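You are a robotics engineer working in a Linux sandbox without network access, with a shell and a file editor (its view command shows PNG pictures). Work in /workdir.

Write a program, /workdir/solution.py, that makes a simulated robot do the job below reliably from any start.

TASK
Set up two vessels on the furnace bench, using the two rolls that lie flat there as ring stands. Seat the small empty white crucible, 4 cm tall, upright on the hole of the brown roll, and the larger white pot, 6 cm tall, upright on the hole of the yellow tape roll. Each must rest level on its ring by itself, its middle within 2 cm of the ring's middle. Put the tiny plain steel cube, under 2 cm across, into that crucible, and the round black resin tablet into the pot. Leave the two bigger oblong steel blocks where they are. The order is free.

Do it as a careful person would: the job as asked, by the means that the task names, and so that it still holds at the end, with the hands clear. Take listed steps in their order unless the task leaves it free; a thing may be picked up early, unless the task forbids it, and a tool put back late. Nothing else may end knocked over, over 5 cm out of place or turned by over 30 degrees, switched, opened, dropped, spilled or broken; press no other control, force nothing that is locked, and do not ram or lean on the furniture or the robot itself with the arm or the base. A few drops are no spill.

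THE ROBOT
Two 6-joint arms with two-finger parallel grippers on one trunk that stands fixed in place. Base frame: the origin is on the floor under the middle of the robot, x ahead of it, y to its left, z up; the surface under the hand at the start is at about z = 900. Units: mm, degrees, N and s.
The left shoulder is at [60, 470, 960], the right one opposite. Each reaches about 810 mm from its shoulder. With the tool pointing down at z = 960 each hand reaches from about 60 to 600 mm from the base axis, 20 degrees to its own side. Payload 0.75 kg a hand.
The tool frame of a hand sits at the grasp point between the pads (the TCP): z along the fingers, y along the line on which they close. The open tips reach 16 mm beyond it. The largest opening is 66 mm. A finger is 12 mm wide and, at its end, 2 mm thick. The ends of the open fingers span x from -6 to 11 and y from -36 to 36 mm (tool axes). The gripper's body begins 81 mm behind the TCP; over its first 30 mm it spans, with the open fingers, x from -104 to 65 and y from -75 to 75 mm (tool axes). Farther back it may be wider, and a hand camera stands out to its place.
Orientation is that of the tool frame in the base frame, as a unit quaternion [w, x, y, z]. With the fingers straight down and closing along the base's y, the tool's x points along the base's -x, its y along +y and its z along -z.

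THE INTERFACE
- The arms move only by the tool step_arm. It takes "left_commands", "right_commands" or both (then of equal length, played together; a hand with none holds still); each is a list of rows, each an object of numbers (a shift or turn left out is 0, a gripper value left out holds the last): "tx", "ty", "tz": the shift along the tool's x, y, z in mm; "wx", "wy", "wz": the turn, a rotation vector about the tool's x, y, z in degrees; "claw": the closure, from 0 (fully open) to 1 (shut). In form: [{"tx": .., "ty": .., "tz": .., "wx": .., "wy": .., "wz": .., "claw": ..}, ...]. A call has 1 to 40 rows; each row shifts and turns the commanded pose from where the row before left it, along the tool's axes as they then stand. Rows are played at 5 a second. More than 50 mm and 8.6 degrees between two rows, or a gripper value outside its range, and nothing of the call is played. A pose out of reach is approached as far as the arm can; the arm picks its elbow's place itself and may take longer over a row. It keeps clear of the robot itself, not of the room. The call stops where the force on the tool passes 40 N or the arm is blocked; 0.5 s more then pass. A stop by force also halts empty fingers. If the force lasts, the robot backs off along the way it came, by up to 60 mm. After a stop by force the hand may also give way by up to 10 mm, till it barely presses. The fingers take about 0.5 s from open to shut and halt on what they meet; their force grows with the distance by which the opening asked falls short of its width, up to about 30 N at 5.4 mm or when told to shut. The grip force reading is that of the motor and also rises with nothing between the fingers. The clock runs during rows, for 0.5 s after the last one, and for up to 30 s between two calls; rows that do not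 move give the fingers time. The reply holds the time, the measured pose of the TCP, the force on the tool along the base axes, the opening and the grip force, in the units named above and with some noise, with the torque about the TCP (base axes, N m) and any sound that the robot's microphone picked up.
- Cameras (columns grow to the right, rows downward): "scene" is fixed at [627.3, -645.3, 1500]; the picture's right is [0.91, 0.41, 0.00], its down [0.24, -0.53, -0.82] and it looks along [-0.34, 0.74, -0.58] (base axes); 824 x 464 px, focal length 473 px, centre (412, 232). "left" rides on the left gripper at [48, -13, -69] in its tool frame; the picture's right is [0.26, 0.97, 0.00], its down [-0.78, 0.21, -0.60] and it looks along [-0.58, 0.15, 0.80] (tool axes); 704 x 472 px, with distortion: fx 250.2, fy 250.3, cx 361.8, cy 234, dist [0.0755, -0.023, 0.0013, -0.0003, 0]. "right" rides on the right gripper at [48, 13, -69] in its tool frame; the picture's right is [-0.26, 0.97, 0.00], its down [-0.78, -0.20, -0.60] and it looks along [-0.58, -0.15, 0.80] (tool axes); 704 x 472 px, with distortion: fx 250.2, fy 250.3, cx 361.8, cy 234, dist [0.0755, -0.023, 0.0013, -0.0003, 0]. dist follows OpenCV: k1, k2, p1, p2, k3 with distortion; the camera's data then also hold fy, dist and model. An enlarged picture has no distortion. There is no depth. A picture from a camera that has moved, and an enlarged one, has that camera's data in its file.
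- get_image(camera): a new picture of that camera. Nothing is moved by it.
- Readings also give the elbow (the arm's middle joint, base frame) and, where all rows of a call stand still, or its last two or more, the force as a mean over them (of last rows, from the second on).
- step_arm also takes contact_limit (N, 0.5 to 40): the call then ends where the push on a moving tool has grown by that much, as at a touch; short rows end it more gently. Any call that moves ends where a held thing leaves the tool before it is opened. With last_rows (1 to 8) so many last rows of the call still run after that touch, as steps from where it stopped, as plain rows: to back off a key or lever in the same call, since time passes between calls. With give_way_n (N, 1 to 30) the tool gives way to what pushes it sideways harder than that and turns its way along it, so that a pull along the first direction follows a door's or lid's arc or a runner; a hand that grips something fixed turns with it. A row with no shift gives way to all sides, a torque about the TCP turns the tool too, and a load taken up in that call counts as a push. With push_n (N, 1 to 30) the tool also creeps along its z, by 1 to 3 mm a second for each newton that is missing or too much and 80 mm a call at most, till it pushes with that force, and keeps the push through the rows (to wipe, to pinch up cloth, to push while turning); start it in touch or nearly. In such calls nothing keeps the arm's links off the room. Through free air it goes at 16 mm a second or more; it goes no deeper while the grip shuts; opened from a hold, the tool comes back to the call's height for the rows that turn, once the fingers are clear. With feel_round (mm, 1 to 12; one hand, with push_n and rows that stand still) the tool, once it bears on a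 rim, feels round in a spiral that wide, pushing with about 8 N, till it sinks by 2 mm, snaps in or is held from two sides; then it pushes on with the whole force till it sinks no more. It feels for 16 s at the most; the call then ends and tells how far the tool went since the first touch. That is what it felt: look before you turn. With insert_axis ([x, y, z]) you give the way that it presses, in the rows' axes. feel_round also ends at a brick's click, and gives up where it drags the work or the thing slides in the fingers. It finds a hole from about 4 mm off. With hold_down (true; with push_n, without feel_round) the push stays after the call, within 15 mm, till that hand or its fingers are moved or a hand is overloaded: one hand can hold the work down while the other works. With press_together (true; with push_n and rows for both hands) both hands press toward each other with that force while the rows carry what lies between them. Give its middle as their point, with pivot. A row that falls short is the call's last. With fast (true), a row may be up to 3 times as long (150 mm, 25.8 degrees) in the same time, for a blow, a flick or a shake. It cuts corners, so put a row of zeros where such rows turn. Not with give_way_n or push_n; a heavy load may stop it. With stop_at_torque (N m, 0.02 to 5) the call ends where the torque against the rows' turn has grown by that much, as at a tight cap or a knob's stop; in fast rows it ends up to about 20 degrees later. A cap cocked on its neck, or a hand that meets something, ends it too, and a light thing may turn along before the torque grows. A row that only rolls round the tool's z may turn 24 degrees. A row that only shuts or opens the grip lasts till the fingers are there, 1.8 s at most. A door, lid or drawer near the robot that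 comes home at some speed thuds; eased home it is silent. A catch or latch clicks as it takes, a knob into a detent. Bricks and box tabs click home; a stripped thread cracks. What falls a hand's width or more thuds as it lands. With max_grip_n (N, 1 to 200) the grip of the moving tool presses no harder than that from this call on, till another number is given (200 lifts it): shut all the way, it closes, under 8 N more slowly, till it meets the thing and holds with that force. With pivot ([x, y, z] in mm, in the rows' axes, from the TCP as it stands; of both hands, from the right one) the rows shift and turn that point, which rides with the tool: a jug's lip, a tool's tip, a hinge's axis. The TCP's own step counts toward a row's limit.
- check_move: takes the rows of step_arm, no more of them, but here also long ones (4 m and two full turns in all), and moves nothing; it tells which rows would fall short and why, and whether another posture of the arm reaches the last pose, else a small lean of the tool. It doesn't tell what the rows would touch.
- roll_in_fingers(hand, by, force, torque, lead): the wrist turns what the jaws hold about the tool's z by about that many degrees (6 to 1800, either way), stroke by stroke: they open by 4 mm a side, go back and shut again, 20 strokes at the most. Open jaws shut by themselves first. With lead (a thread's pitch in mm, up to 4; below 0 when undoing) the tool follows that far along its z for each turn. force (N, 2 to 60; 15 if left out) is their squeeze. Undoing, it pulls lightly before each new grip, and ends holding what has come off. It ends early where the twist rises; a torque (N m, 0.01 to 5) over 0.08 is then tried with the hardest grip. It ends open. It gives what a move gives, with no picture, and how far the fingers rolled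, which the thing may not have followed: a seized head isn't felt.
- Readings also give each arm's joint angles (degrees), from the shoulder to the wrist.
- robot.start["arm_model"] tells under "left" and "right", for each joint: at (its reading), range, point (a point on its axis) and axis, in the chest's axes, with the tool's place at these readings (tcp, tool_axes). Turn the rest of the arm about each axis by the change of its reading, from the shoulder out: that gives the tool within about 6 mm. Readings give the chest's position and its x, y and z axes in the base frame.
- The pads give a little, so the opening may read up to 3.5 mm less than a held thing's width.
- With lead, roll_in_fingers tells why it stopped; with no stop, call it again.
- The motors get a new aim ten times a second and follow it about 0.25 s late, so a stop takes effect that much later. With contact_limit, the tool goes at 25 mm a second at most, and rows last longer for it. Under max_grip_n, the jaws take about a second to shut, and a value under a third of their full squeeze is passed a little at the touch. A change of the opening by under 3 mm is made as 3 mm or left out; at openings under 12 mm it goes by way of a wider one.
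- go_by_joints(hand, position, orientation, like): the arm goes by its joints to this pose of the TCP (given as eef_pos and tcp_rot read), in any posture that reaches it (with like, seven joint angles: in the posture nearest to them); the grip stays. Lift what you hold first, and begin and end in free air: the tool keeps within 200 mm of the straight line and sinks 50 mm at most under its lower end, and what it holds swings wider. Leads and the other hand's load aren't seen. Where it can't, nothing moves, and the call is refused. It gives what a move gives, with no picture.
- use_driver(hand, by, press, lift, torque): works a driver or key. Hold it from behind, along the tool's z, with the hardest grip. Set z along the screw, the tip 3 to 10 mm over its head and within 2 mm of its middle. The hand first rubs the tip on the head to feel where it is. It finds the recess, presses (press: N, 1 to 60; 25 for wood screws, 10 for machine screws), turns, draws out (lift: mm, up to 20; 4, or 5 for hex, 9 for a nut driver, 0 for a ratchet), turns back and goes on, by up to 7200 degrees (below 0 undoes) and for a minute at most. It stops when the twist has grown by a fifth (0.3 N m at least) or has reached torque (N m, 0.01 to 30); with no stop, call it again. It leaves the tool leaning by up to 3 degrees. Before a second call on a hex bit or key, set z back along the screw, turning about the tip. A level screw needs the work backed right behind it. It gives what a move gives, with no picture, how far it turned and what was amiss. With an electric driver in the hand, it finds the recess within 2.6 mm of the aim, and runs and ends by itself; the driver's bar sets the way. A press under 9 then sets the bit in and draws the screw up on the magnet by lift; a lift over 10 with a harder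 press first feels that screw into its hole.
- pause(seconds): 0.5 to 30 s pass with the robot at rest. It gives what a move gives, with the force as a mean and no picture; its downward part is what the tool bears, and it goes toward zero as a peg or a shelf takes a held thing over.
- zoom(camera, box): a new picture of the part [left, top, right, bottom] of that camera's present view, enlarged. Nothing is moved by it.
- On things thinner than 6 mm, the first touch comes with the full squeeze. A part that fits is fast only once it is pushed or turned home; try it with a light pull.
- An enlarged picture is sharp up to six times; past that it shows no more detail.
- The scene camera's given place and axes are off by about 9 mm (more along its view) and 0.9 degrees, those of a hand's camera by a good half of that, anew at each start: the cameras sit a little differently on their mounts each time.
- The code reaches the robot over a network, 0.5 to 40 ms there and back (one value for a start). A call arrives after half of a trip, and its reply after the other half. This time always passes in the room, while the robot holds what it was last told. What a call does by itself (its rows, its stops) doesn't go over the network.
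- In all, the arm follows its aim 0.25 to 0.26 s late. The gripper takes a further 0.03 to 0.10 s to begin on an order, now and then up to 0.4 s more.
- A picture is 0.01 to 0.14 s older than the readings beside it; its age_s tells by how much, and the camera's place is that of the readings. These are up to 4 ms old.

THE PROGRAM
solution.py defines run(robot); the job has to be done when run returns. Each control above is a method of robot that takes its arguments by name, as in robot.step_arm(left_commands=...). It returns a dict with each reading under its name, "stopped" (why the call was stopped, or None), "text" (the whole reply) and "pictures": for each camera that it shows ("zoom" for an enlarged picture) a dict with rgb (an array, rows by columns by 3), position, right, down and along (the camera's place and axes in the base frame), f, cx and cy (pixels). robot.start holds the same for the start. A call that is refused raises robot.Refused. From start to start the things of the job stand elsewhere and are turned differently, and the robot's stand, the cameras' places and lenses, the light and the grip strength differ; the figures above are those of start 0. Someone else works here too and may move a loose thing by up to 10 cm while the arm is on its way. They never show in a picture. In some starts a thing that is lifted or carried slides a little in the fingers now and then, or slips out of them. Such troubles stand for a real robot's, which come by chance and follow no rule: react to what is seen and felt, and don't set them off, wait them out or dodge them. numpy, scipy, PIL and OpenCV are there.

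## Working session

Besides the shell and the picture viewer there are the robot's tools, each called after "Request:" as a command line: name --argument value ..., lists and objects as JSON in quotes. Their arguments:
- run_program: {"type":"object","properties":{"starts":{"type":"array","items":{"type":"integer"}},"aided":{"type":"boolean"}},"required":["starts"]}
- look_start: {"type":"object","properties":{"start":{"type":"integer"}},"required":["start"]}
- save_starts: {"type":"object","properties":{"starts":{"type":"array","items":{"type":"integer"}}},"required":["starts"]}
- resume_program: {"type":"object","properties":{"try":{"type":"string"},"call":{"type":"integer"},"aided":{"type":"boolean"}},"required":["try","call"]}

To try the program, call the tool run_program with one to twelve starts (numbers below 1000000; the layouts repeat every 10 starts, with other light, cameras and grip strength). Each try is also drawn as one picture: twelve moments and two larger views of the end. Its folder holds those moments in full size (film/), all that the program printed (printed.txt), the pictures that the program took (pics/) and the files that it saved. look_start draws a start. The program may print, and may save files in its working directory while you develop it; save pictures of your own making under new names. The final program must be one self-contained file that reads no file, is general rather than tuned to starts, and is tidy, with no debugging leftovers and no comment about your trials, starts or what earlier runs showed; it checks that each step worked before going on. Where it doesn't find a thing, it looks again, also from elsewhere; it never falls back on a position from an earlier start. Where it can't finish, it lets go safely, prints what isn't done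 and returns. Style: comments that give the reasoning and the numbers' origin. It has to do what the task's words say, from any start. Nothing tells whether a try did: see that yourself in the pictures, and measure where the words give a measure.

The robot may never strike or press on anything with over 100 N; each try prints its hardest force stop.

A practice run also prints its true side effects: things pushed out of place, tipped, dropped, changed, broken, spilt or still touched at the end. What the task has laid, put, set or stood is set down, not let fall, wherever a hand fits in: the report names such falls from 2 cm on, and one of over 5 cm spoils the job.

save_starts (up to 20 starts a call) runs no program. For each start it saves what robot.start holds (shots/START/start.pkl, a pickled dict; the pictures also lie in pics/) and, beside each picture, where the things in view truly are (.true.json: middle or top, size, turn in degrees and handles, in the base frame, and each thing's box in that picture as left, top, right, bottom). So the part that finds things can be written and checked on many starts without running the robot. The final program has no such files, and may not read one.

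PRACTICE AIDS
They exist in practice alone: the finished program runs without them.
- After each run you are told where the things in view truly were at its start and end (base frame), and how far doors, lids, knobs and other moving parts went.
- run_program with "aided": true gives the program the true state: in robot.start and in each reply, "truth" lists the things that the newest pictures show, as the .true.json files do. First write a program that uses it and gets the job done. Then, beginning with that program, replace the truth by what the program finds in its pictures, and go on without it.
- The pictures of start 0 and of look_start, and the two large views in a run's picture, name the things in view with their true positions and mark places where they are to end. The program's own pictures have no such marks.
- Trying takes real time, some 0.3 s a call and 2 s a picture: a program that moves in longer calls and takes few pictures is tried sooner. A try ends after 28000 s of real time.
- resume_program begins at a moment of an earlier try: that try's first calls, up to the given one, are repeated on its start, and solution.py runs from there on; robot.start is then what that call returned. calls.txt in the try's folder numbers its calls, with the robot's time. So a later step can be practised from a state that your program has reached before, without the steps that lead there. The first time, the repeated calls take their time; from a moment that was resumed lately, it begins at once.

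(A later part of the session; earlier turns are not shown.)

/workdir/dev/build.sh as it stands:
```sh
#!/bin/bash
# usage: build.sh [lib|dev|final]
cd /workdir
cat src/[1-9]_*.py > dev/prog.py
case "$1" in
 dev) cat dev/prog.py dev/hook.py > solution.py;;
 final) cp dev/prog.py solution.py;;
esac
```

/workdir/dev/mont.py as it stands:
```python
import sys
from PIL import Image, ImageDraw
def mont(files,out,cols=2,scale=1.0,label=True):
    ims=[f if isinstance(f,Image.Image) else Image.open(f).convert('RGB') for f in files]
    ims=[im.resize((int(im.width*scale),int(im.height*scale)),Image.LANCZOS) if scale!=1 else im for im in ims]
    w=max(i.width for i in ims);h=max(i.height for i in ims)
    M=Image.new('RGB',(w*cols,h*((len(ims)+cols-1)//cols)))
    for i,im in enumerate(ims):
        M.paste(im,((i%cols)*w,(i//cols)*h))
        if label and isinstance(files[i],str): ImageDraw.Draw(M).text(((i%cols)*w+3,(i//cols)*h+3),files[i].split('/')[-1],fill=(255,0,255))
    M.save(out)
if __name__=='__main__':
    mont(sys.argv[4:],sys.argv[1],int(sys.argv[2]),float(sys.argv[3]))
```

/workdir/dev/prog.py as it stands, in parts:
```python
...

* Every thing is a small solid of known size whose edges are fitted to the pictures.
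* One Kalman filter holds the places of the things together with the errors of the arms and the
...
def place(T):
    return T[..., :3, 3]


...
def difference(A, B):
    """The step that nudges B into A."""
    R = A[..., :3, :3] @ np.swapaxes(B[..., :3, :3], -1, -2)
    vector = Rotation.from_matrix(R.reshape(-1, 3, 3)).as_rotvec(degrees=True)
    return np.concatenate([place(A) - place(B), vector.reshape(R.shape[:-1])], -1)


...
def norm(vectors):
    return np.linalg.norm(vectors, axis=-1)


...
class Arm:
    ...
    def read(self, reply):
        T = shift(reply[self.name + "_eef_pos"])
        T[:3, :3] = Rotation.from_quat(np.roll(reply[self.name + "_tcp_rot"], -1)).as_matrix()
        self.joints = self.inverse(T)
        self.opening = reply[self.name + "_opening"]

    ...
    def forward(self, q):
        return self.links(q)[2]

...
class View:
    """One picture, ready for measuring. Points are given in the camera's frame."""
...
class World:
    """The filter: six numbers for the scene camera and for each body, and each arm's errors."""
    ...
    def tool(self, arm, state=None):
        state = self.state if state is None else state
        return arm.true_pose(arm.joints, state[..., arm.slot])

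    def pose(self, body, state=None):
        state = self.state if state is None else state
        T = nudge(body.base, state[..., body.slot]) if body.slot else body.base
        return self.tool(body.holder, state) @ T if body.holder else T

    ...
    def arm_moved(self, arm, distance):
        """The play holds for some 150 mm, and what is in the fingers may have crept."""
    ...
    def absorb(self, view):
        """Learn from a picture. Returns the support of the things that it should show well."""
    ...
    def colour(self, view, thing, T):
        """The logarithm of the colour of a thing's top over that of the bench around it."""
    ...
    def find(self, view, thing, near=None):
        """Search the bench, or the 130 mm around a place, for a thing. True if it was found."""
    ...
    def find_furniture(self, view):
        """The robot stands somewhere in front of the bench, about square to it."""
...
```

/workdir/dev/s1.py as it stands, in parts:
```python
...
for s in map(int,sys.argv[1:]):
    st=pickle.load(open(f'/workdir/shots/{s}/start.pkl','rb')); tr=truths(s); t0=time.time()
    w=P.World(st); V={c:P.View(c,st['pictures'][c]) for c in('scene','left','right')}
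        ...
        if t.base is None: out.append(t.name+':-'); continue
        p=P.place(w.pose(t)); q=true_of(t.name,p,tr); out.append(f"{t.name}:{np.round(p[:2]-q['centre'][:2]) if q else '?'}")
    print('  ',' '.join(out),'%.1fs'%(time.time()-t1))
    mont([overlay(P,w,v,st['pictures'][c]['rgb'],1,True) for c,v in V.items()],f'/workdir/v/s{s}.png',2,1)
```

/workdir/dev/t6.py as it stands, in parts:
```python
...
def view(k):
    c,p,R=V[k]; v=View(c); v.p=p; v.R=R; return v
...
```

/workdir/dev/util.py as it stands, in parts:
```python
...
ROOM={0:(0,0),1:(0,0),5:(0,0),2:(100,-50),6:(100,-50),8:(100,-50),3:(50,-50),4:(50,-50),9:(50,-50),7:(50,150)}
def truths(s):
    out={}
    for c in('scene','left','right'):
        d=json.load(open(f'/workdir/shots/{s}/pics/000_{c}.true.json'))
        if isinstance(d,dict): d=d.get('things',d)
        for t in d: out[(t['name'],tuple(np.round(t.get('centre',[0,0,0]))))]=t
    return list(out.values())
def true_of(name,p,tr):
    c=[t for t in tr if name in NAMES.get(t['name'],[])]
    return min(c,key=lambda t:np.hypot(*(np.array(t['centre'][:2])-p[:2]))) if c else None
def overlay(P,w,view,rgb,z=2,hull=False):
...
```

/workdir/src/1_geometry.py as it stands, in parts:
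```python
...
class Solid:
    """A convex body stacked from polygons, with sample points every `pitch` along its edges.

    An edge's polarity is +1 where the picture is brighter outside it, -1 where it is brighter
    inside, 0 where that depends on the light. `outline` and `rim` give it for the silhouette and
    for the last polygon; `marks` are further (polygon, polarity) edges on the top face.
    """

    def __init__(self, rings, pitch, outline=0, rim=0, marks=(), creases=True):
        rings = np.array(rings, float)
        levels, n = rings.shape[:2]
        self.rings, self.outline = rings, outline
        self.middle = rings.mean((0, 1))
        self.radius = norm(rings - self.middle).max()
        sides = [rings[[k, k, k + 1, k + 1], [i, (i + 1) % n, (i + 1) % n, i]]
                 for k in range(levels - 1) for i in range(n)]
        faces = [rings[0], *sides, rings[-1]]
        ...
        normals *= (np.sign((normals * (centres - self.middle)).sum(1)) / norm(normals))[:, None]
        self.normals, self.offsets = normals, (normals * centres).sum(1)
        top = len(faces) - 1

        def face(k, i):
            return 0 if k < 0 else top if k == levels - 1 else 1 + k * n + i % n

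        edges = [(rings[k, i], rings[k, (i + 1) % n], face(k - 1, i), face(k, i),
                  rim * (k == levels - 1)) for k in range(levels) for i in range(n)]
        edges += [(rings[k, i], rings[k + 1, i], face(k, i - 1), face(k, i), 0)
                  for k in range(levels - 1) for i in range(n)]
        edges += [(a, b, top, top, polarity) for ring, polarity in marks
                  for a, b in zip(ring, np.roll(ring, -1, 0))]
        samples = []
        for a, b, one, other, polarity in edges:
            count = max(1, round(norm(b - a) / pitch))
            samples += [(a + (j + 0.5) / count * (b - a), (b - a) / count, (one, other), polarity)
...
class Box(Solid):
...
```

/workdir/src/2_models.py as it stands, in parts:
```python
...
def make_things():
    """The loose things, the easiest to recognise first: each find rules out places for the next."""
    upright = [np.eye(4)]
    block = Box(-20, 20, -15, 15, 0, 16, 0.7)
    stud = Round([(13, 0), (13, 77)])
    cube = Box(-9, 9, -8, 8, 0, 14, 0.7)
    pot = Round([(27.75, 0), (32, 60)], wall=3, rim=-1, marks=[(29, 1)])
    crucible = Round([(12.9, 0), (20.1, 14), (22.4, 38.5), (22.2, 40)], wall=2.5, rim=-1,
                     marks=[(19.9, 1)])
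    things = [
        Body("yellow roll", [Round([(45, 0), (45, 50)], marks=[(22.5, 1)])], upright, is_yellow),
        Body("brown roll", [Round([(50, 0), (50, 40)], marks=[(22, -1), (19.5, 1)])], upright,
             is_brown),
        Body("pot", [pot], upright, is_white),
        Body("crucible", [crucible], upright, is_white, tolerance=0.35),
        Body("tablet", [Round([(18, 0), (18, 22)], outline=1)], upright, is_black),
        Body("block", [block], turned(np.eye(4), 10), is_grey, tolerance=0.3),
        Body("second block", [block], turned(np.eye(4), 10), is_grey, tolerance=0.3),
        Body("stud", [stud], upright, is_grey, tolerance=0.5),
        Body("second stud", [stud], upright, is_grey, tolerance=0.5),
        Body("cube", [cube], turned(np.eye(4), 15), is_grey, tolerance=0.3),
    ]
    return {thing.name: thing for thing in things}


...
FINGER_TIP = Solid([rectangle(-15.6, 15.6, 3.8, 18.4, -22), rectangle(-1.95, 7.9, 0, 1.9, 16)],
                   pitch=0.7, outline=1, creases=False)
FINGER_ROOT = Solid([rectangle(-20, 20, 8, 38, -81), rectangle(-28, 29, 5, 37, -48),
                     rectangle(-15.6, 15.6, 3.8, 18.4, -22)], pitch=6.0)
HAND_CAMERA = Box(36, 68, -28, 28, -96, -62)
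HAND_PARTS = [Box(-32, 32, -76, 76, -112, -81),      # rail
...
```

View /workdir/v/s0.png

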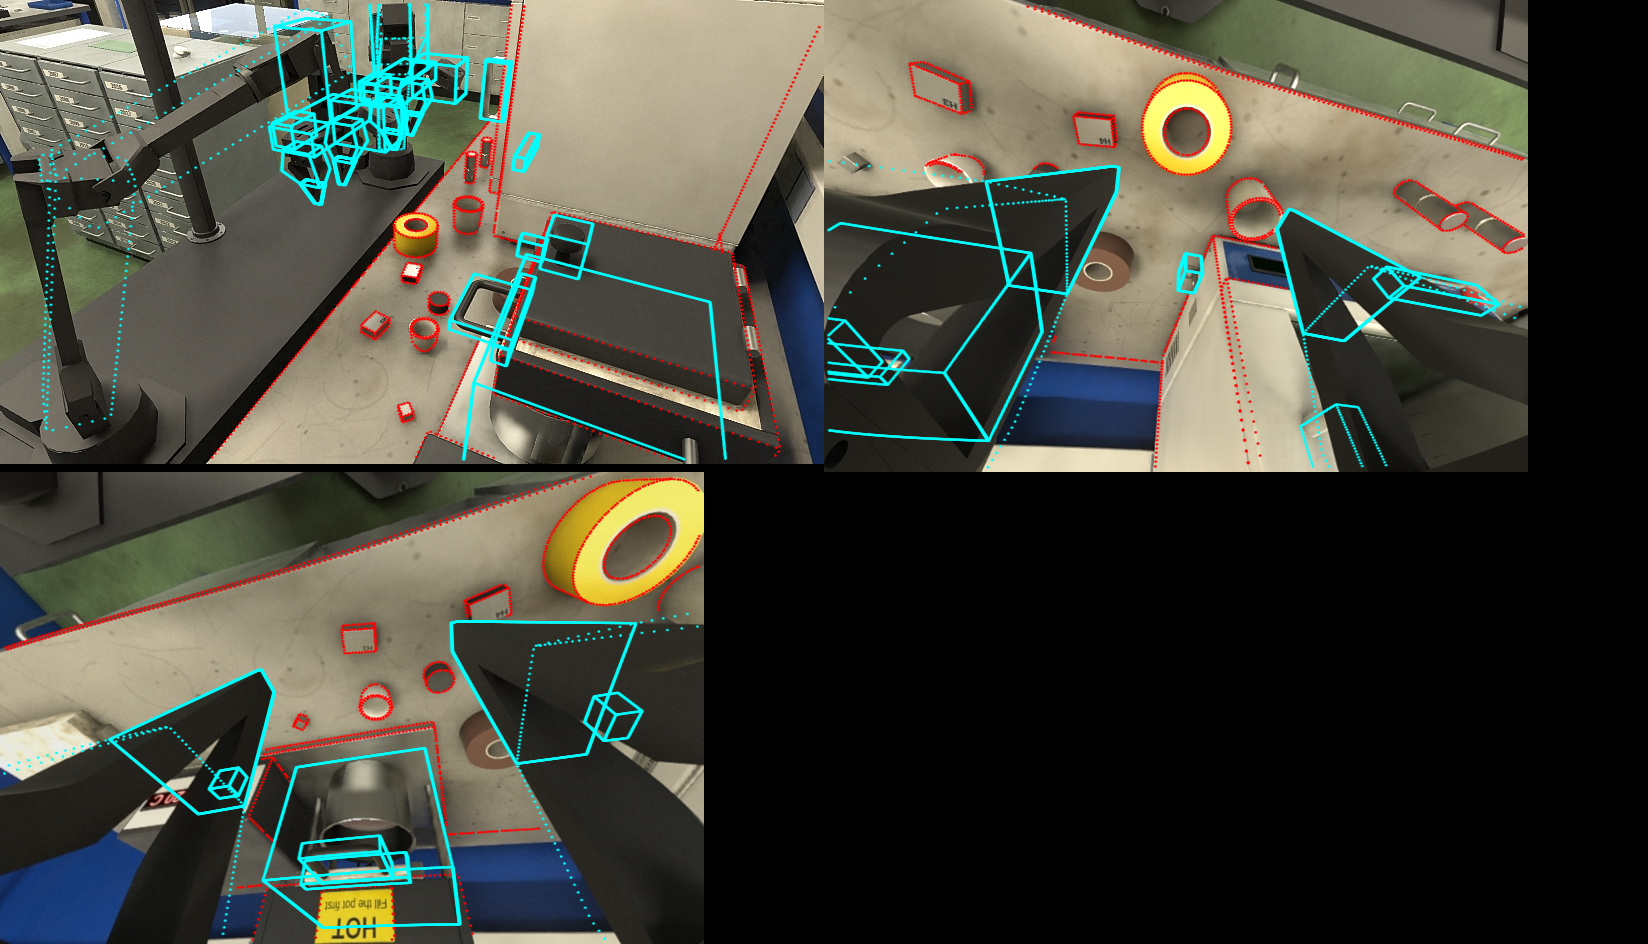

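```bash
cd /workdir/dev; cat > s2.py <<'E'
from util import *
import prog as P
rows=[]
for s in map(int,sys.argv[2:]):
    st=pickle.load(open(f'/workdir/shots/{s}/start.pkl','rb')); tr=truths(s); t0=time.time()
    w=P.World(st); V={c:P.View(c,st['pictures'][c]) for c in('scene','left','right')}
    ok=w.find_furniture(V['scene']); t1=time.time()
    print(s,'room',ok,(P.place(w.pose(w.furniture))[:2]-[250,-220]-ROOM[s%10]) if ok else '', 'faint',[round(float(v.faint),3) for v in V.values()],'%.1fs'%(t1-t0),flush=True)
    if not ok: continue
    tp=w.try_pose
    def spy(view,body,T,spread):
        o,T2=tp(view,body,T,spread)
        if o:
            q=true_of(body.name,T2[:3,3],tr); d=np.hypot(*(T2[:2,3]-q['centre'][:2])) if q else 999
            rows.append((s,view.camera,body.name,d,o.support,o.share,len(o),o.scale,*w.colour(view,body,T2),*T2[:2,3]))
        return o,T2
    w.try_pose=spy
    for c,v in V.items():
        ver=w.absorb(v); got=[]
        for t in w.things.values():
            if (t.base is None or t.doubted) and w.find(v,t): got.append(t.name)
        for b,x in ver.items():
            if x<.55: print('   low',c,b.name,round(x,2))
    out=[]
    for t in w.things.values():
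        if t.base is None: out.append(t.name+':-'); continue
        p=P.place(w.pose(t)); q=true_of(t.name,p,tr)
        if not q or np.hypot(*(p[:2]-q['centre'][:2]))>14: out.append(f"{t.name}:{np.round(p[:2]-q['centre'][:2]) if q else '?'}")
    print('  ',' '.join(out),'%.1fs'%(time.time()-t1))
    mont([overlay(P,w,v,st['pictures'][c]['rgb'],1) for c,v in V.items()],f'/workdir/v/s{s}.png',2,1)
pickle.dump(rows,open(f'/workdir/v/rows{sys.argv[1]}.pkl','wb'))
E
cat > s3.py <<'E'
from util import *
R=pickle.load(open('/workdir/v/rowsa.pkl','rb'))+pickle.load(open('/workdir/v/rowsb.pkl','rb'))
for n in('yellow','brown','pot','crucible','tablet','block','stud','cube'):
    A=np.array([r[3:] for r in R if n in r[2]]); S=np.array([f'{r[0]}{r[1][0]}' for r in R if n in r[2]]); t=A[:,0]<25
    best={}
    for a,k in zip(A[t],S[t]):
        if k not in best or a[1]>best[k][1]: best[k]=a
    B=np.array(list(best.values())); G=B[B[:,1]>.55]
    print(n,'true',np.sort(B[:,1]).round(2).tolist()); c=G[:,5:8]
    print('    mean %.2f..%.2f r-g %.2f..%.2f g-b %.2f..%.2f'%(c.mean(1).min(),c.mean(1).max(),(c[:,0]-c[:,1]).min(),(c[:,0]-c[:,1]).max(),(c[:,1]-c[:,2]).min(),(c[:,1]-c[:,2]).max()))
    i=np.argsort(-A[~t][:,1]*(A[~t][:,2]>.45))[:6]; print('    false',[(str(S[~t][k]),round(float(A[~t][k,1]),2),int(A[~t][k,3]),round(float(A[~t][k,5:8].mean()),2)) for k in i])
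E
export OMP_NUM_THREADS=1 OPENBLAS_NUM_THREADS=1; (python s2.py a 0 1 2 3 4 5 6 7 8 9 > /tmp/a.txt 2>&1 &  python s2.py b 10 11 12 13 14 15 16 17 18 19 > /tmp/b.txt 2>&1; wait); cat /tmp/a.txt /tmp/b.txt; python s3.py
```

```text
0 room True [1.87 1.92] faint [0.015, 0.013, 0.018] 1.7s
   low right yellow roll 0.49
   brown roll:- second stud:[  8. 108.] 5.6s
1 room True [ 9.65 12.49] faint [0.023, 0.019, 0.015] 1.8s
   cube:- 5.7s
2 room True [-3.88  8.95] faint [0.022, 0.026, 0.03] 1.7s
   second stud:[  2. -18.] 5.3s
3 room True [ 4.2 -6.1] faint [0.02, 0.014, 0.015] 1.9s
   pot:- cube:- 6.0s
4 room True [ 7.64 -3.22] faint [0.013, 0.018, 0.023] 1.9s
   cube:- 7.3s
5 room True [ 1.1  10.85] faint [0.012, 0.017, 0.018] 1.6s
   low right crucible 0.53
   pot:- 5.3s
6 room True [4.74 3.35] faint [0.02, 0.027, 0.02] 1.8s
   crucible:- cube:- 6.2s
7 room True [-13.34  -0.71] faint [0.016, 0.022, 0.017] 1.6s
   low left stud 0.33
   crucible:- stud:? second stud:- cube:- 7.2s
8 room True [-8.47 -7.61] faint [0.011, 0.014, 0.022] 1.8s
   low right crucible 0.53
   low right second block 0.45
   second stud:- 5.0s
9 room True [-5.81 20.65] faint [0.017, 0.014, 0.02] 2.0s
   low right tablet 0.11
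   yellow roll:[-11.  13.] brown roll:[-10.  12.] pot:- crucible:- tablet:[-12.  13.] block:[-11.  13.] second block:[-12.  12.] stud:[-8. 15.] second stud:[-8. 13.] cube:- 6.8s
10 room True [-1.04 -2.07] faint [0.013, 0.013, 0.031] 1.8s
   second stud:[ 10. 101.] 5.2s
11 room True [ 5.22 -6.85] faint [0.015, 0.025, 0.029] 2.0s
   cube:- 8.0s
12 room True [10.56 -3.81] faint [0.021, 0.028, 0.023] 1.9s
   crucible:- second block:- stud:- second stud:- 7.3s
13 room True [11.49  3.59] faint [0.021, 0.015, 0.016] 1.7s
   low left crucible 0.47
   brown roll:- pot:- crucible:[194. 291.] cube:- 6.6s
14 room True [-2.18  5.85] faint [0.017, 0.024, 0.017] 1.8s
   stud:- second stud:- cube:- 8.0s
15 room True [  0.47 -17.44] faint [0.013, 0.021, 0.023] 1.9s
   low left block 0.33
   second stud:- 7.4s
16 room True [15.99 -4.98] faint [0.012, 0.02, 0.013] 2.1s
   second block:- second stud:- cube:- 7.0s
17 room True [11.89 10.02] faint [0.021, 0.015, 0.027] 1.9s
   low right second block 0.53
   pot:[12.  8.] stud:? second stud:- cube:- 6.2s
18 room True [6.85 2.11] faint [0.024, 0.014, 0.015] 1.7s
    5.7s
19 room True [ 10.9  -16.16] faint [0.02, 0.017, 0.021] 1.9s
   crucible:- cube:- 7.2s
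yellow true [0.9, 0.93, 0.96, 0.96, 0.96, 0.97, 0.97, 0.97, 0.98, 0.98, 0.98, 0.98, 0.98, 0.99, 0.99, 0.99, 0.99, 1.0, 1.0, 1.0]
    mean -0.02..0.29 r-g -0.03..0.22 g-b 0.49..0.99
    false [('13s', 0.57, 61, -0.03), ('3s', 0.53, 81, -0.12), ('12s', 0.5, 94, -0.28), ('2s', 0.47, 66, -0.16), ('9s', 0.47, 66, -0.12), ('13s', 0.46, 54, -0.07)]
brown true [0.72, 0.81, 0.83, 0.84, 0.85, 0.86, 0.86, 0.88, 0.88, 0.88, 0.88, 0.89, 0.89, 0.89, 0.89, 0.91, 0.92, 0.92, 0.92, 0.93, 0.94, 0.96]
    mean -0.34..0.00 r-g -0.01..0.19 g-b -0.22..0.07
    false [('13s', 0.35, 91, 0.03), ('5s', 0.35, 57, -0.18), ('17s', 0.34, 119, -0.77), ('4s', 0.32, 96, -0.01), ('5s', 0.32, 172, -0.0), ('3s', 0.31, 89, -0.4)]
pot true [0.43, 0.44, 0.46, 0.51, 0.53, 0.53, 0.54, 0.55, 0.59, 0.61, 0.61, 0.62, 0.63, 0.65, 0.66, 0.67, 0.67, 0.68, 0.7, 0.78, 0.78, 0.79, 0.84, 0.88, 0.92, 0.94, 0.97, 0.98]
    mean -0.08..0.48 r-g -0.06..-0.01 g-b -0.15..-0.00
    false [('4s', 0.34, 94, -0.08), ('13s', 0.28, 64, -0.05), ('0l', 0.28, 79, -0.01), ('7s', 0.27, 71, -0.51), ('8s', 0.26, 65, 0.33), ('0l', 0.24, 86, 0.0)]
crucible true [0.27, 0.48, 0.51, 0.51, 0.53, 0.56, 0.56, 0.57, 0.58, 0.59, 0.59, 0.6, 0.61, 0.62, 0.63, 0.64, 0.64, 0.65, 0.66, 0.67, 0.67, 0.68, 0.68, 0.68, 0.68, 0.7, 0.7, 0.82]
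    mean 0.07..0.34 r-g -0.04..0.00 g-b -0.09..0.01
    false [('13s', 0.87, 38, 0.29), ('0l', 0.61, 59, 0.42), ('9s', 0.47, 32, -0.39), ('0r', 0.4, 47, 0.37), ('15s', 0.36, 55, -0.27), ('18s', 0.34, 56, -0.24)]
tablet true [0.74, 0.87, 0.88, 0.92, 0.93, 0.93, 0.93, 0.93, 0.93, 0.93, 0.93, 0.93, 0.94, 0.94, 0.94, 0.94, 0.94, 0.94, 0.95, 0.96, 0.97]
    mean -0.71..-0.31 r-g -0.04..0.02 g-b -0.05..0.02
    false [('7s', 0.69, 29, -0.15), ('10s', 0.67, 33, -0.05), ('15s', 0.65, 23, -0.27), ('18s', 0.63, 35, -0.05), ('6s', 0.61, 31, -0.18), ('0s', 0.61, 36, -0.16)]
block true [0.55, 0.65, 0.67, 0.68, 0.73, 0.74, 0.74, 0.77, 0.78, 0.78, 0.79, 0.79, 0.79, 0.8, 0.81, 0.81, 0.81, 0.81, 0.82, 0.83, 0.85, 0.85, 0.86, 0.86, 0.86]
    mean -0.16..0.27 r-g -0.04..-0.01 g-b -0.09..0.01
    false [('13s', 0.61, 28, -0.09), ('1s', 0.6, 20, -0.41), ('17s', 0.59, 27, 0.02), ('17s', 0.59, 27, 0.02), ('9s', 0.58, 24, -0.23), ('9s', 0.58, 24, -0.24)]
stud true [0.47, 0.58, 0.7, 0.7, 0.75, 0.77, 0.78, 0.78, 0.81, 0.83, 0.83, 0.85, 0.85, 0.85, 0.86, 0.86, 0.86, 0.86, 0.9]
    mean -0.27..0.28 r-g -0.02..0.01 g-b -0.07..-0.00
    false [('0s', 0.89, 28, 0.19), ('0s', 0.86, 28, 0.19), ('0s', 0.86, 28, 0.19), ('0s', 0.86, 28, 0.17), ('0s', 0.86, 28, 0.18), ('10s', 0.86, 28, 0.16)]
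cube true [0.36, 0.54, 0.54, 0.58, 0.62, 0.62, 0.68, 0.71, 0.71, 0.72, 0.75, 0.79]
    mean -0.41..-0.01 r-g -0.02..-0.00 g-b -0.03..-0.00
    false [('19s', 0.58, 19, 0.1), ('12l', 0.55, 20, -0.11), ('1s', 0.53, 17, 0.28), ('3s', 0.52, 25, -0.21), ('8s', 0.48, 25, 0.03), ('10s', 0.48, 25, -0.04)]
```

```bash
cd /workdir/dev; cat > s4.py <<'E'
from util import *
import prog as P
log=pickle.load(open('/workdir/runs/004_start4/log.pkl','rb'))
for i,(n,kw,r) in enumerate(log):
    if r.get('pictures'): print(i,n,kw.get('camera'),[round(p['f']) for p in r['pictures'].values()],np.array(r['left_eef_pos']),np.array(r['right_eef_pos']),r['left_opening'],r['right_opening'])
E
python s4.py; ls ../runs/00*/pics | head -0; python - <<'E'
import pickle,numpy as np
for f in('003_start3','003_start4'):
    log=pickle.load(open(f'/workdir/runs/{f}/log.pkl','rb'))
    print(f,[(i,kw.get('camera'),[round(p['f']) for p in r['pictures'].values()]) for i,(n,kw,r) in enumerate(log) if r.get('pictures')])
E
```

```text
0 start None [446, 250, 250] [ 300.4  470.1 1158.4] [ 285.  -210.8 1147.4] 66.0 66.0
4 get_image right [250] [ 300.3  470.  1158.5] [ 399.8 -497.5 1001.7] 66.0 66.0
5 zoom right [502] [ 300.3  470.  1158.5] [ 399.8 -497.5 1001.7] 66.0 66.0
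8 get_image right [250] [ 300.3  470.  1158.5] [ 399.7 -497.7 1001.4] 66.0 42.9
9 zoom right [502] [ 300.3  470.  1158.5] [ 399.7 -497.7 1001.4] 66.0 42.9
12 get_image right [250] [ 300.3  470.  1158.5] [ 399.6 -498.  1000.8] 66.0 20.0
13 zoom right [502] [ 300.3  470.  1158.5] [ 399.6 -498.  1000.8] 66.0 20.0
16 get_image right [250] [ 300.2  469.9 1158.5] [ 399.5 -498.1 1000.7] 66.0 5.9
17 zoom right [502] [ 300.2  469.9 1158.5] [ 399.5 -498.1 1000.7] 66.0 5.9
20 get_image right [250] [ 300.2  469.9 1158.6] [ 399.5 -498.1 1000.5] 66.0 65.6
21 zoom right [502] [ 300.2  469.9 1158.6] [ 399.5 -498.1 1000.5] 66.0 65.6
24 get_image right [250] [ 300.2  469.9 1158.6] [ 341.6 -341.8  973.7] 66.0 65.6
25 zoom right [506] [ 300.2  469.9 1158.6] [ 341.6 -341.8  973.7] 66.0 65.6
27 get_image right [250] [ 300.2  469.9 1158.6] [ 329.7 -347.5  946.7] 66.0 65.6
28 zoom right [506] [ 300.2  469.9 1158.6] [ 329.7 -347.5  946.7] 66.0 65.6
30 get_image right [250] [ 300.2  469.9 1158.6] [ 366.1 -330.3  975.7] 66.0 65.6
31 zoom right [506] [ 300.2  469.9 1158.6] [ 366.1 -330.3  975.7] 66.0 65.6
33 get_image right [250] [ 300.2  469.9 1158.6] [ 395.8 -327.6  989.7] 66.0 65.6
34 zoom right [506] [ 300.2  469.9 1158.6] [ 395.8 -327.6  989.7] 66.0 65.6
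36 get_image right [250] [ 300.2  469.9 1158.6] [ 466.8 -163.8 1001.8] 66.0 65.6
37 zoom right [506] [ 300.2  469.9 1158.6] [ 466.8 -163.8 1001.8] 66.0 65.6
39 get_image right [250] [ 300.2  469.9 1158.6] [ 471.6 -159.1  972.8] 66.0 65.6
40 zoom right [506] [ 300.2  469.9 1158.6] [ 471.6 -159.1  972.8] 66.0 65.6
43 get_image left [250] [ 259.8  300.3 1122.2] [ 301.1 -330.7 1074.8] 66.0 65.6
45 get_image left [250] [ 389.7  152.  1009.6] [ 301.1 -330.6 1075.5] 66.0 65.6
46 zoom left [506] [ 389.7  152.  1009.6] [ 301.1 -330.6 1075.5] 66.0 65.6
48 get_image left [250] [375.6 169.1 979.7] [ 301.2 -330.6 1075.8] 66.0 65.6
49 zoom left [506] [375.6 169.1 979.7] [ 301.2 -330.6 1075.8] 66.0 65.6
51 get_image left [250] [ 399.9  101.2 1016.2] [ 301.4 -330.9 1076.3] 66.0 65.6
52 zoom left [506] [ 399.9  101.2 1016.2] [ 301.4 -330.9 1076.3] 66.0 65.6
54 get_image left [250] [471.5  21.2 978.6] [ 301.5 -330.9 1076.6] 66.0 65.6
55 zoom left [506] [471.5  21.2 978.6] [ 301.5 -330.9 1076.6] 66.0 65.6
57 get_image left [250] [ 342.1   62.4 1010.8] [ 301.5 -330.7 1077. ] 66.0 65.6
58 zoom left [506] [ 342.1   62.4 1010.8] [ 301.5 -330.7 1077. ] 66.0 65.6
61 get_image left [250] [379.8  61.9 996.4] [ 301.5 -330.7 1077.3] 66.0 65.6
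62 zoom left [502] [379.8  61.9 996.4] [ 301.5 -330.7 1077.3] 66.0 65.6
65 get_image left [250] [380.   61.7 996.4] [ 301.4 -330.8 1077.5] 42.9 65.6
66 zoom left [502] [380.   61.7 996.4] [ 301.4 -330.8 1077.5] 42.9 65.6
69 get_image left [250] [380.2  61.7 996.2] [ 301.1 -331.  1077.9] 20.0 65.6
70 zoom left [502] [380.2  61.7 996.2] [ 301.1 -331.  1077.9] 20.0 65.6
73 get_image left [250] [380.4  61.7 995.9] [ 301.1 -331.  1078.1] 5.9 65.6
74 zoom left [502] [380.4  61.7 995.9] [ 301.1 -331.  1078.1] 5.9 65.6
77 get_image left [250] [380.7  61.7 995.5] [ 301.  -331.1 1078.3] 65.6 65.6
78 zoom left [502] [380.7  61.7 995.5] [ 301.  -331.1 1078.3] 65.6 65.6
81 get_image left [250] [ 272.5   17.8 1062.6] [ 311.5 -151.5 1076.5] 65.6 65.6
82 zoom left [448] [ 272.5   17.8 1062.6] [ 311.5 -151.5 1076.5] 65.6 65.6
83 get_image right [250] [ 272.5   17.8 1062.6] [ 311.5 -151.5 1076.5] 65.6 65.6
85 get_image left [250] [ 272.4   17.9 1062.6] [ 310.7 -151.  1076.4] 65.6 32.6
86 zoom left [448] [ 272.4   17.9 1062.6] [ 310.7 -151.  1076.4] 65.6 32.6
87 get_image right [250] [ 272.4   17.9 1062.6] [ 310.7 -151.  1076.4] 65.6 32.6
89 get_image left [250] [ 272.2   18.1 1062.6] [ 310.  -150.8 1076.7] 65.6 32.6
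90 zoom left [448] [ 272.2   18.1 1062.6] [ 310.  -150.8 1076.7] 65.6 32.6
91 get_image right [250] [ 272.2   18.1 1062.6] [ 310.  -150.8 1076.7] 65.6 32.6
93 get_image left [250] [ 272.1   18.2 1062.8] [ 309.9 -150.7 1076.7] 65.6 32.6
94 zoom left [448] [ 272.1   18.2 1062.8] [ 309.9 -150.7 1076.7] 65.6 32.6
95 get_image right [250] [ 272.1   18.2 1062.8] [ 309.9 -150.7 1076.7] 65.6 32.6
003_start3 [(0, None, [476, 250, 250]), (4, 'left', [250]), (5, 'left', [571]), (7, 'left', [250]), (8, 'left', [571]), (10, 'left', [250]), (11, 'left', [571]), (13, 'left', [250]), (14, 'left', [571]), (17, 'right', [250]), (20, 'right', [250]), (23, 'right', [250]), (26, 'right', [250]), (29, 'right', [250]), (32, 'right', [250]), (34, 'right', [250]), (36, 'right', [250]), (38, 'right', [250]), (40, 'right', [250]), (42, 'right', [250]), (44, 'right', [250]), (46, 'right', [250]), (48, 'right', [250]), (50, 'right', [250]), (52, 'right', [250]), (54, 'right', [250])]
003_start4 [(0, None, [446, 250, 250]), (4, 'left', [250]), (5, 'left', [571]), (7, 'left', [250]), (8, 'left', [571]), (10, 'left', [250]), (11, 'left', [571]), (13, 'left', [250]), (14, 'left', [571]), (17, 'right', [250]), (20, 'right', [250]), (23, 'right', [250]), (26, 'right', [250]), (29, 'right', [250]), (32, 'right', [250]), (34, 'right', [250]), (36, 'right', [250]), (38, 'right', [250]), (40, 'right', [250]), (42, 'right', [250]), (44, 'right', [250]), (46, 'right', [250]), (48, 'right', [250]), (50, 'right', [250]), (52, 'right', [250]), (54, 'right', [250])]
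```

```bash
cd /workdir/dev; cat > s4.py <<'E'
from util import *
import prog as P
log=pickle.load(open('/workdir/runs/004_start4/log.pkl','rb'))
st=log[0][2]; w=P.World(st); V={c:P.View(c,st['pictures'][c]) for c in('scene','left','right')}
w.find_furniture(V['scene'])
def look(v):
    ver=w.absorb(v); got=[]
    for t in w.things.values():
        if t.base is None and w.find(v,t): got.append(t.name)
        elif t.doubted and w.find(v,t,P.place(w.pose(t))): got.append('re '+t.name)
    return {b.name[:8]:round(float(x),2) for b,x in ver.items()},got
for v in V.values(): print(look(v))
ims={}
for i,(n,kw,r) in enumerate(log[1:59],1):
    for arm in w.arms.values():
        a=arm.forward(arm.joints); arm.read(r); d=P.difference(a,arm.forward(arm.joints)); d=np.linalg.norm(d*[1,1,1,3,3,3])
        if d>.3: w.arm_moved(arm,d)
    for c,p in r.get('pictures',{}).items():
        if i<24 and c=='zoom': continue
        t0=time.time(); v=P.View(kw['camera'],p); arm=w.arms[kw['camera']]; T0=w.tool(arm); res=look(v); print(i,c,res,P.difference(w.tool(arm),T0).round(1),'%.1fs'%(time.time()-t0))
        ims[i]=overlay(P,w,v,p['rgb'],1)
print({n:P.place(w.pose(t)).round(1) for n,t in w.things.items() if t.base is not None}); print([(t['name'],t['centre']) for t in log[58][2]['truth']])
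for a in w.arms.values(): print(w.state[a.slot])
mont([ims[i] for i in(25,28,34,40,49,55)],'/workdir/v/m.png',2,.85)
E
python s4.py
```

```text
({'furnitur': 0.82}, ['yellow roll', 'brown roll', 'pot', 'crucible', 'tablet', 'block', 'stud', 'second stud'])
({'stud': 0.82, 'second s': 0.86}, [])
({'brown ro': 0.9, 'crucible': 0.68, 'tablet': 0.94, 'block': 0.71}, ['second block'])
4 right ({}, []) [ 1.1  0.2  0.5 -0.  -0.4  0.1] 0.5s
8 right ({}, []) [-0.2  0.  -0.3 -0.  -0.1 -0. ] 0.4s
12 right ({}, []) [-0.3  0.4  0.  -0.  -0.  -0.2] 0.4s
16 right ({}, ['cube']) [-0.   0.1 -0.   0.1 -0.1 -0.1] 0.4s
20 right ({}, []) [-0.2  0.2 -0.2  0.  -0.1 -0. ] 0.1s
24 right ({'crucible': 0.89, 'tablet': 0.53, 'second b': 0.72, 'cube': 0.66}, []) [ 0.7 -0.1  0.2 -0.1  0.4 -0.2] 0.1s
25 zoom ({'crucible': 0.88, 'second b': 0.77, 'cube': 0.86}, []) [-0.1  0.  -0.1  0.  -0.   0. ] 0.1s
27 right ({'crucible': 0.71, 'tablet': 0.81, 'second b': 0.88}, []) [-0.2 -0.3  0.7  0.1  0.  -0. ] 0.1s
28 zoom ({'crucible': 0.64, 'second b': 0.78}, []) [-0.2 -0.1  0.2 -0.   0.1 -0. ] 0.1s
30 right ({'crucible': 0.78, 'cube': 0.76}, []) [ 0.3 -0.7 -0.6  0.1 -0.1 -0.1] 0.1s
31 zoom ({'crucible': 0.76}, []) [ 0.   0.1 -0.3  0.  -0.  -0. ] 0.1s
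33 right ({'crucible': 0.76, 'second b': 0.94, 'cube': 0.62}, []) [-0.6  0.6  0.4 -0.2 -0.2  0.2] 0.1s
34 zoom ({'crucible': 0.9, 'second b': 0.92}, []) [-0.   0.1 -0.1  0.  -0.1  0. ] 0.1s
36 right ({'brown ro': 0.88, 'block': 0.77, 'cube': 0.69}, []) [-0.3  1.2 -0.8 -0.2 -0.  -0.1] 0.2s
37 zoom ({'brown ro': 0.93}, []) [ 0.1  0.2 -0.1 -0.   0.   0. ] 0.1s
39 right ({'yellow r': 0.97, 'brown ro': 0.77}, []) [ 0.8  0.3  0.  -0.   0.2  0.1] 0.1s
40 zoom ({'brown ro': 0.84}, []) [-0.1 -0.  -0.1  0.1 -0.1  0. ] 0.1s
43 left ({'yellow r': 0.96, 'pot': 0.89, 'stud': 0.86, 'second s': 0.8}, []) [-1.  -0.4  1.9 -0.   0.   0. ] 0.1s
45 left ({'pot': 0.07, 'yellow r': 0.71, 'brown ro': 0.78}, ['re pot']) [-0.9 -0.4 -0.2 -0.1 -0.2 -0.1] 0.4s
46 zoom ({'pot': 0.97}, []) [ 0.2  0.2 -0.1 -0.  -0.  -0.1] 0.1s
48 left ({'yellow r': 0.84, 'brown ro': 0.58, 'pot': 0.65}, []) [-0.3  0.1 -0.7  0.1 -0.1 -0. ] 0.1s
49 zoom ({'yellow r': 0.9, 'brown ro': 0.8, 'pot': 0.7}, []) [-0.1 -0.2 -0.2  0.  -0.   0. ] 0.1s
51 left ({'yellow r': 0.78, 'brown ro': 0.92, 'pot': 0.99, 'block': 0.81, 'second b': 0.5, 'cube': 0.63}, []) [ 0.6  0.6  1.2 -0.1 -0.   0.2] 0.1s
52 zoom ({'pot': 0.99}, []) [-0.1 -0.  -0.2 -0.  -0.1 -0. ] 0.1s
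54 left ({'yellow r': 0.78, 'pot': 0.98, 'block': 0.84, 'second b': 0.74}, []) [ 0.  -0.5  0.  -0.2 -0.  -0. ] 0.2s
55 zoom ({'yellow r': 0.74}, []) [-0.  -0.1 -0.   0.  -0.  -0. ] 0.1s
57 left ({'yellow r': 0.77, 'brown ro': 0.92, 'pot': 0.98, 'block': 0.78, 'cube': 0.64}, []) [ 0.4  0.2  0.7 -0.1  0.1 -0. ] 0.1s
58 zoom ({'pot': 0.99, 'block': 0.87}, []) [ 0.1  0.1 -0.2 -0.  -0.  -0. ] 0.1s
{'yellow roll': array([501.3,  -1.2, 900.1]), 'brown roll': array([ 491.7, -143.5,  900. ]), 'pot': array([429.6,  90.5, 900.4]), 'crucible': array([ 368.5, -331.6,  900.6]), 'tablet': array([ 365.3, -130.6,  899.9]), 'block': array([391.3, -75.9, 900. ]), 'second block': array([ 391.9, -226.4,  899.7]), 'stud': array([370.6, 351.2, 899.9]), 'second stud': array([380.2, 451.6, 899.9]), 'cube': array([ 539.2, -311.4,  899.5])}
[('crucible', [367.0, -331.0, 920.0]), ('emery cloth roll', [490.0, -144.0, 920.0]), ('dosing pot', [429.0, 90.0, 930.0]), ('tape roll', [500.0, -2.0, 925.0]), ('steel section', [537.0, -311.0, 907.0]), ('resin tablet', [364.0, -131.0, 911.0]), ('steel test block', [390.0, -76.0, 908.0]), ('steel test block', [390.0, -226.0, 908.0]), ('glued stud pair', [370.0, 350.0, 938.0]), ('quench furnace heat switch', [555.0, -472.0, 966.0]), ('curing oven door', [489.0, 333.0, 1207.0]), ('curing oven heat dial', [485.0, 401.0, 962.0]), ('quench furnace drop gate', [688.0, -270.0, 1083.0]), ('glued stud pair', [380.0, 450.0, 938.0]), ('quench pot', [685.0, -270.0, 968.0]), ('quench furnace lid', [731.0, -270.0, 1166.0])]
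[-0.57  0.51 -0.25  2.59  0.67 -0.36 -0.12  0.13  0.03  2.13 -1.81  1.77  0.36  0.16  0.26 -0.17  0.01 -0.06  4.64  1.97 -2.45 -0.14 -0.07  0.05]
[ 0.25  0.31  0.01 -1.14 -0.44  0.66 -0.06 -0.03  0.19  0.1   0.24 -0.09  0.06  0.09 -0.01 -0.01 -0.    0.01  4.92  7.61 -5.67 -0.    0.02  0.04]
```

View /workdir/v/m.png

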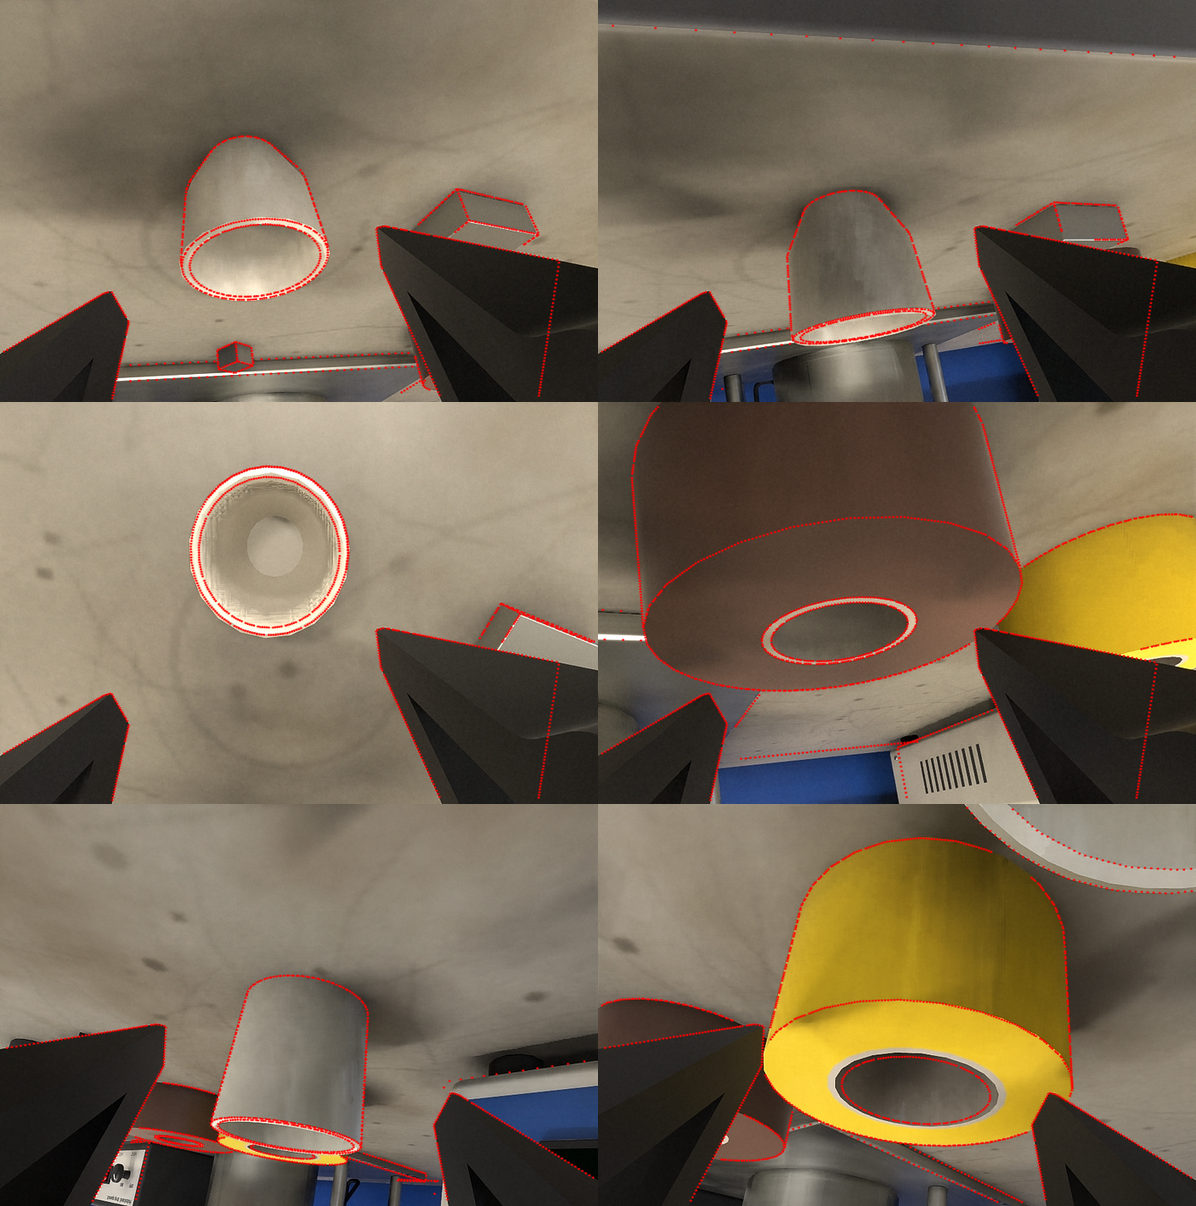

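```bash
cd /workdir; python - <<'E'
p='/workdir/src/2_models.py'; s=open(p).read()
s=s.replace("marks=[(22.5, 1)])], upright, is_yellow)","marks=[(24, 1)])], upright, is_yellow)")
s=s.replace("pitch=0.7, outline=1, creases=False)","pitch=0.7, outline=1, creases=False, foot=False)")
s=s.replace("HAND_CAMERA = Box(36, 68, -28, 28, -96, -62)","HAND_CAMERA = Box(32, 68, -28, 28, -112, -62)")
open(p,'w').write(s)
p='/workdir/src/1_geometry.py'; s=open(p).read()
s=s.replace("marks=(), creases=True):","marks=(), creases=True, foot=True):")
s=s.replace("rim * (k == levels - 1)) for k in range(levels) for i in range(n)]","rim * (k == levels - 1)) for k in range(not foot, levels) for i in range(n)]")
s=s.replace('''for the last polygon; `marks` are further (polygon, polarity) edges on the top face.
''','''for the last polygon; `marks` are further (polygon, polarity) edges on the top face. Without
    a `foot`, the first polygon is no edge: the solid goes on into another there.
''')
open(p,'w').write(s)
E
dev/build.sh lib; cd dev; cat > s5.py <<'E'
from util import *
import prog as P
log=pickle.load(open('/workdir/runs/004_start4/log.pkl','rb'))
st=log[0][2]; w=P.World(st); V={c:P.View(c,st['pictures'][c]) for c in('scene','left','right')}
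w.find_furniture(V['scene'])
def look(v):
    ver=w.absorb(v); got=[]
    for t in w.things.values():
        if t.base is None and w.find(v,t): got.append(t.name)
        elif t.doubted and w.find(v,t,P.place(w.pose(t))): got.append('re '+t.name)
for v in V.values(): look(v)
ims={}
for i,(n,kw,r) in enumerate(log[1:],1):
    for arm in w.arms.values():
        a=arm.forward(arm.joints); arm.read(r); d=P.difference(a,arm.forward(arm.joints)); d=np.linalg.norm(d*[1,1,1,3,3,3])
        if d>.3: w.arm_moved(arm,d)
    for c,p in r.get('pictures',{}).items():
        if c=='zoom' and i<80: continue
        v=P.View(kw['camera'],p); look(v)
        if i>80: ims[i]=overlay(P,w,v,np.uint8(255*(p['rgb']/255)**.55),1,True)
mont([ims[i] for i in(81,83,86,94)],'/workdir/v/m.png',2,.85)
E
python s5.py
```

```text
(no output)
```

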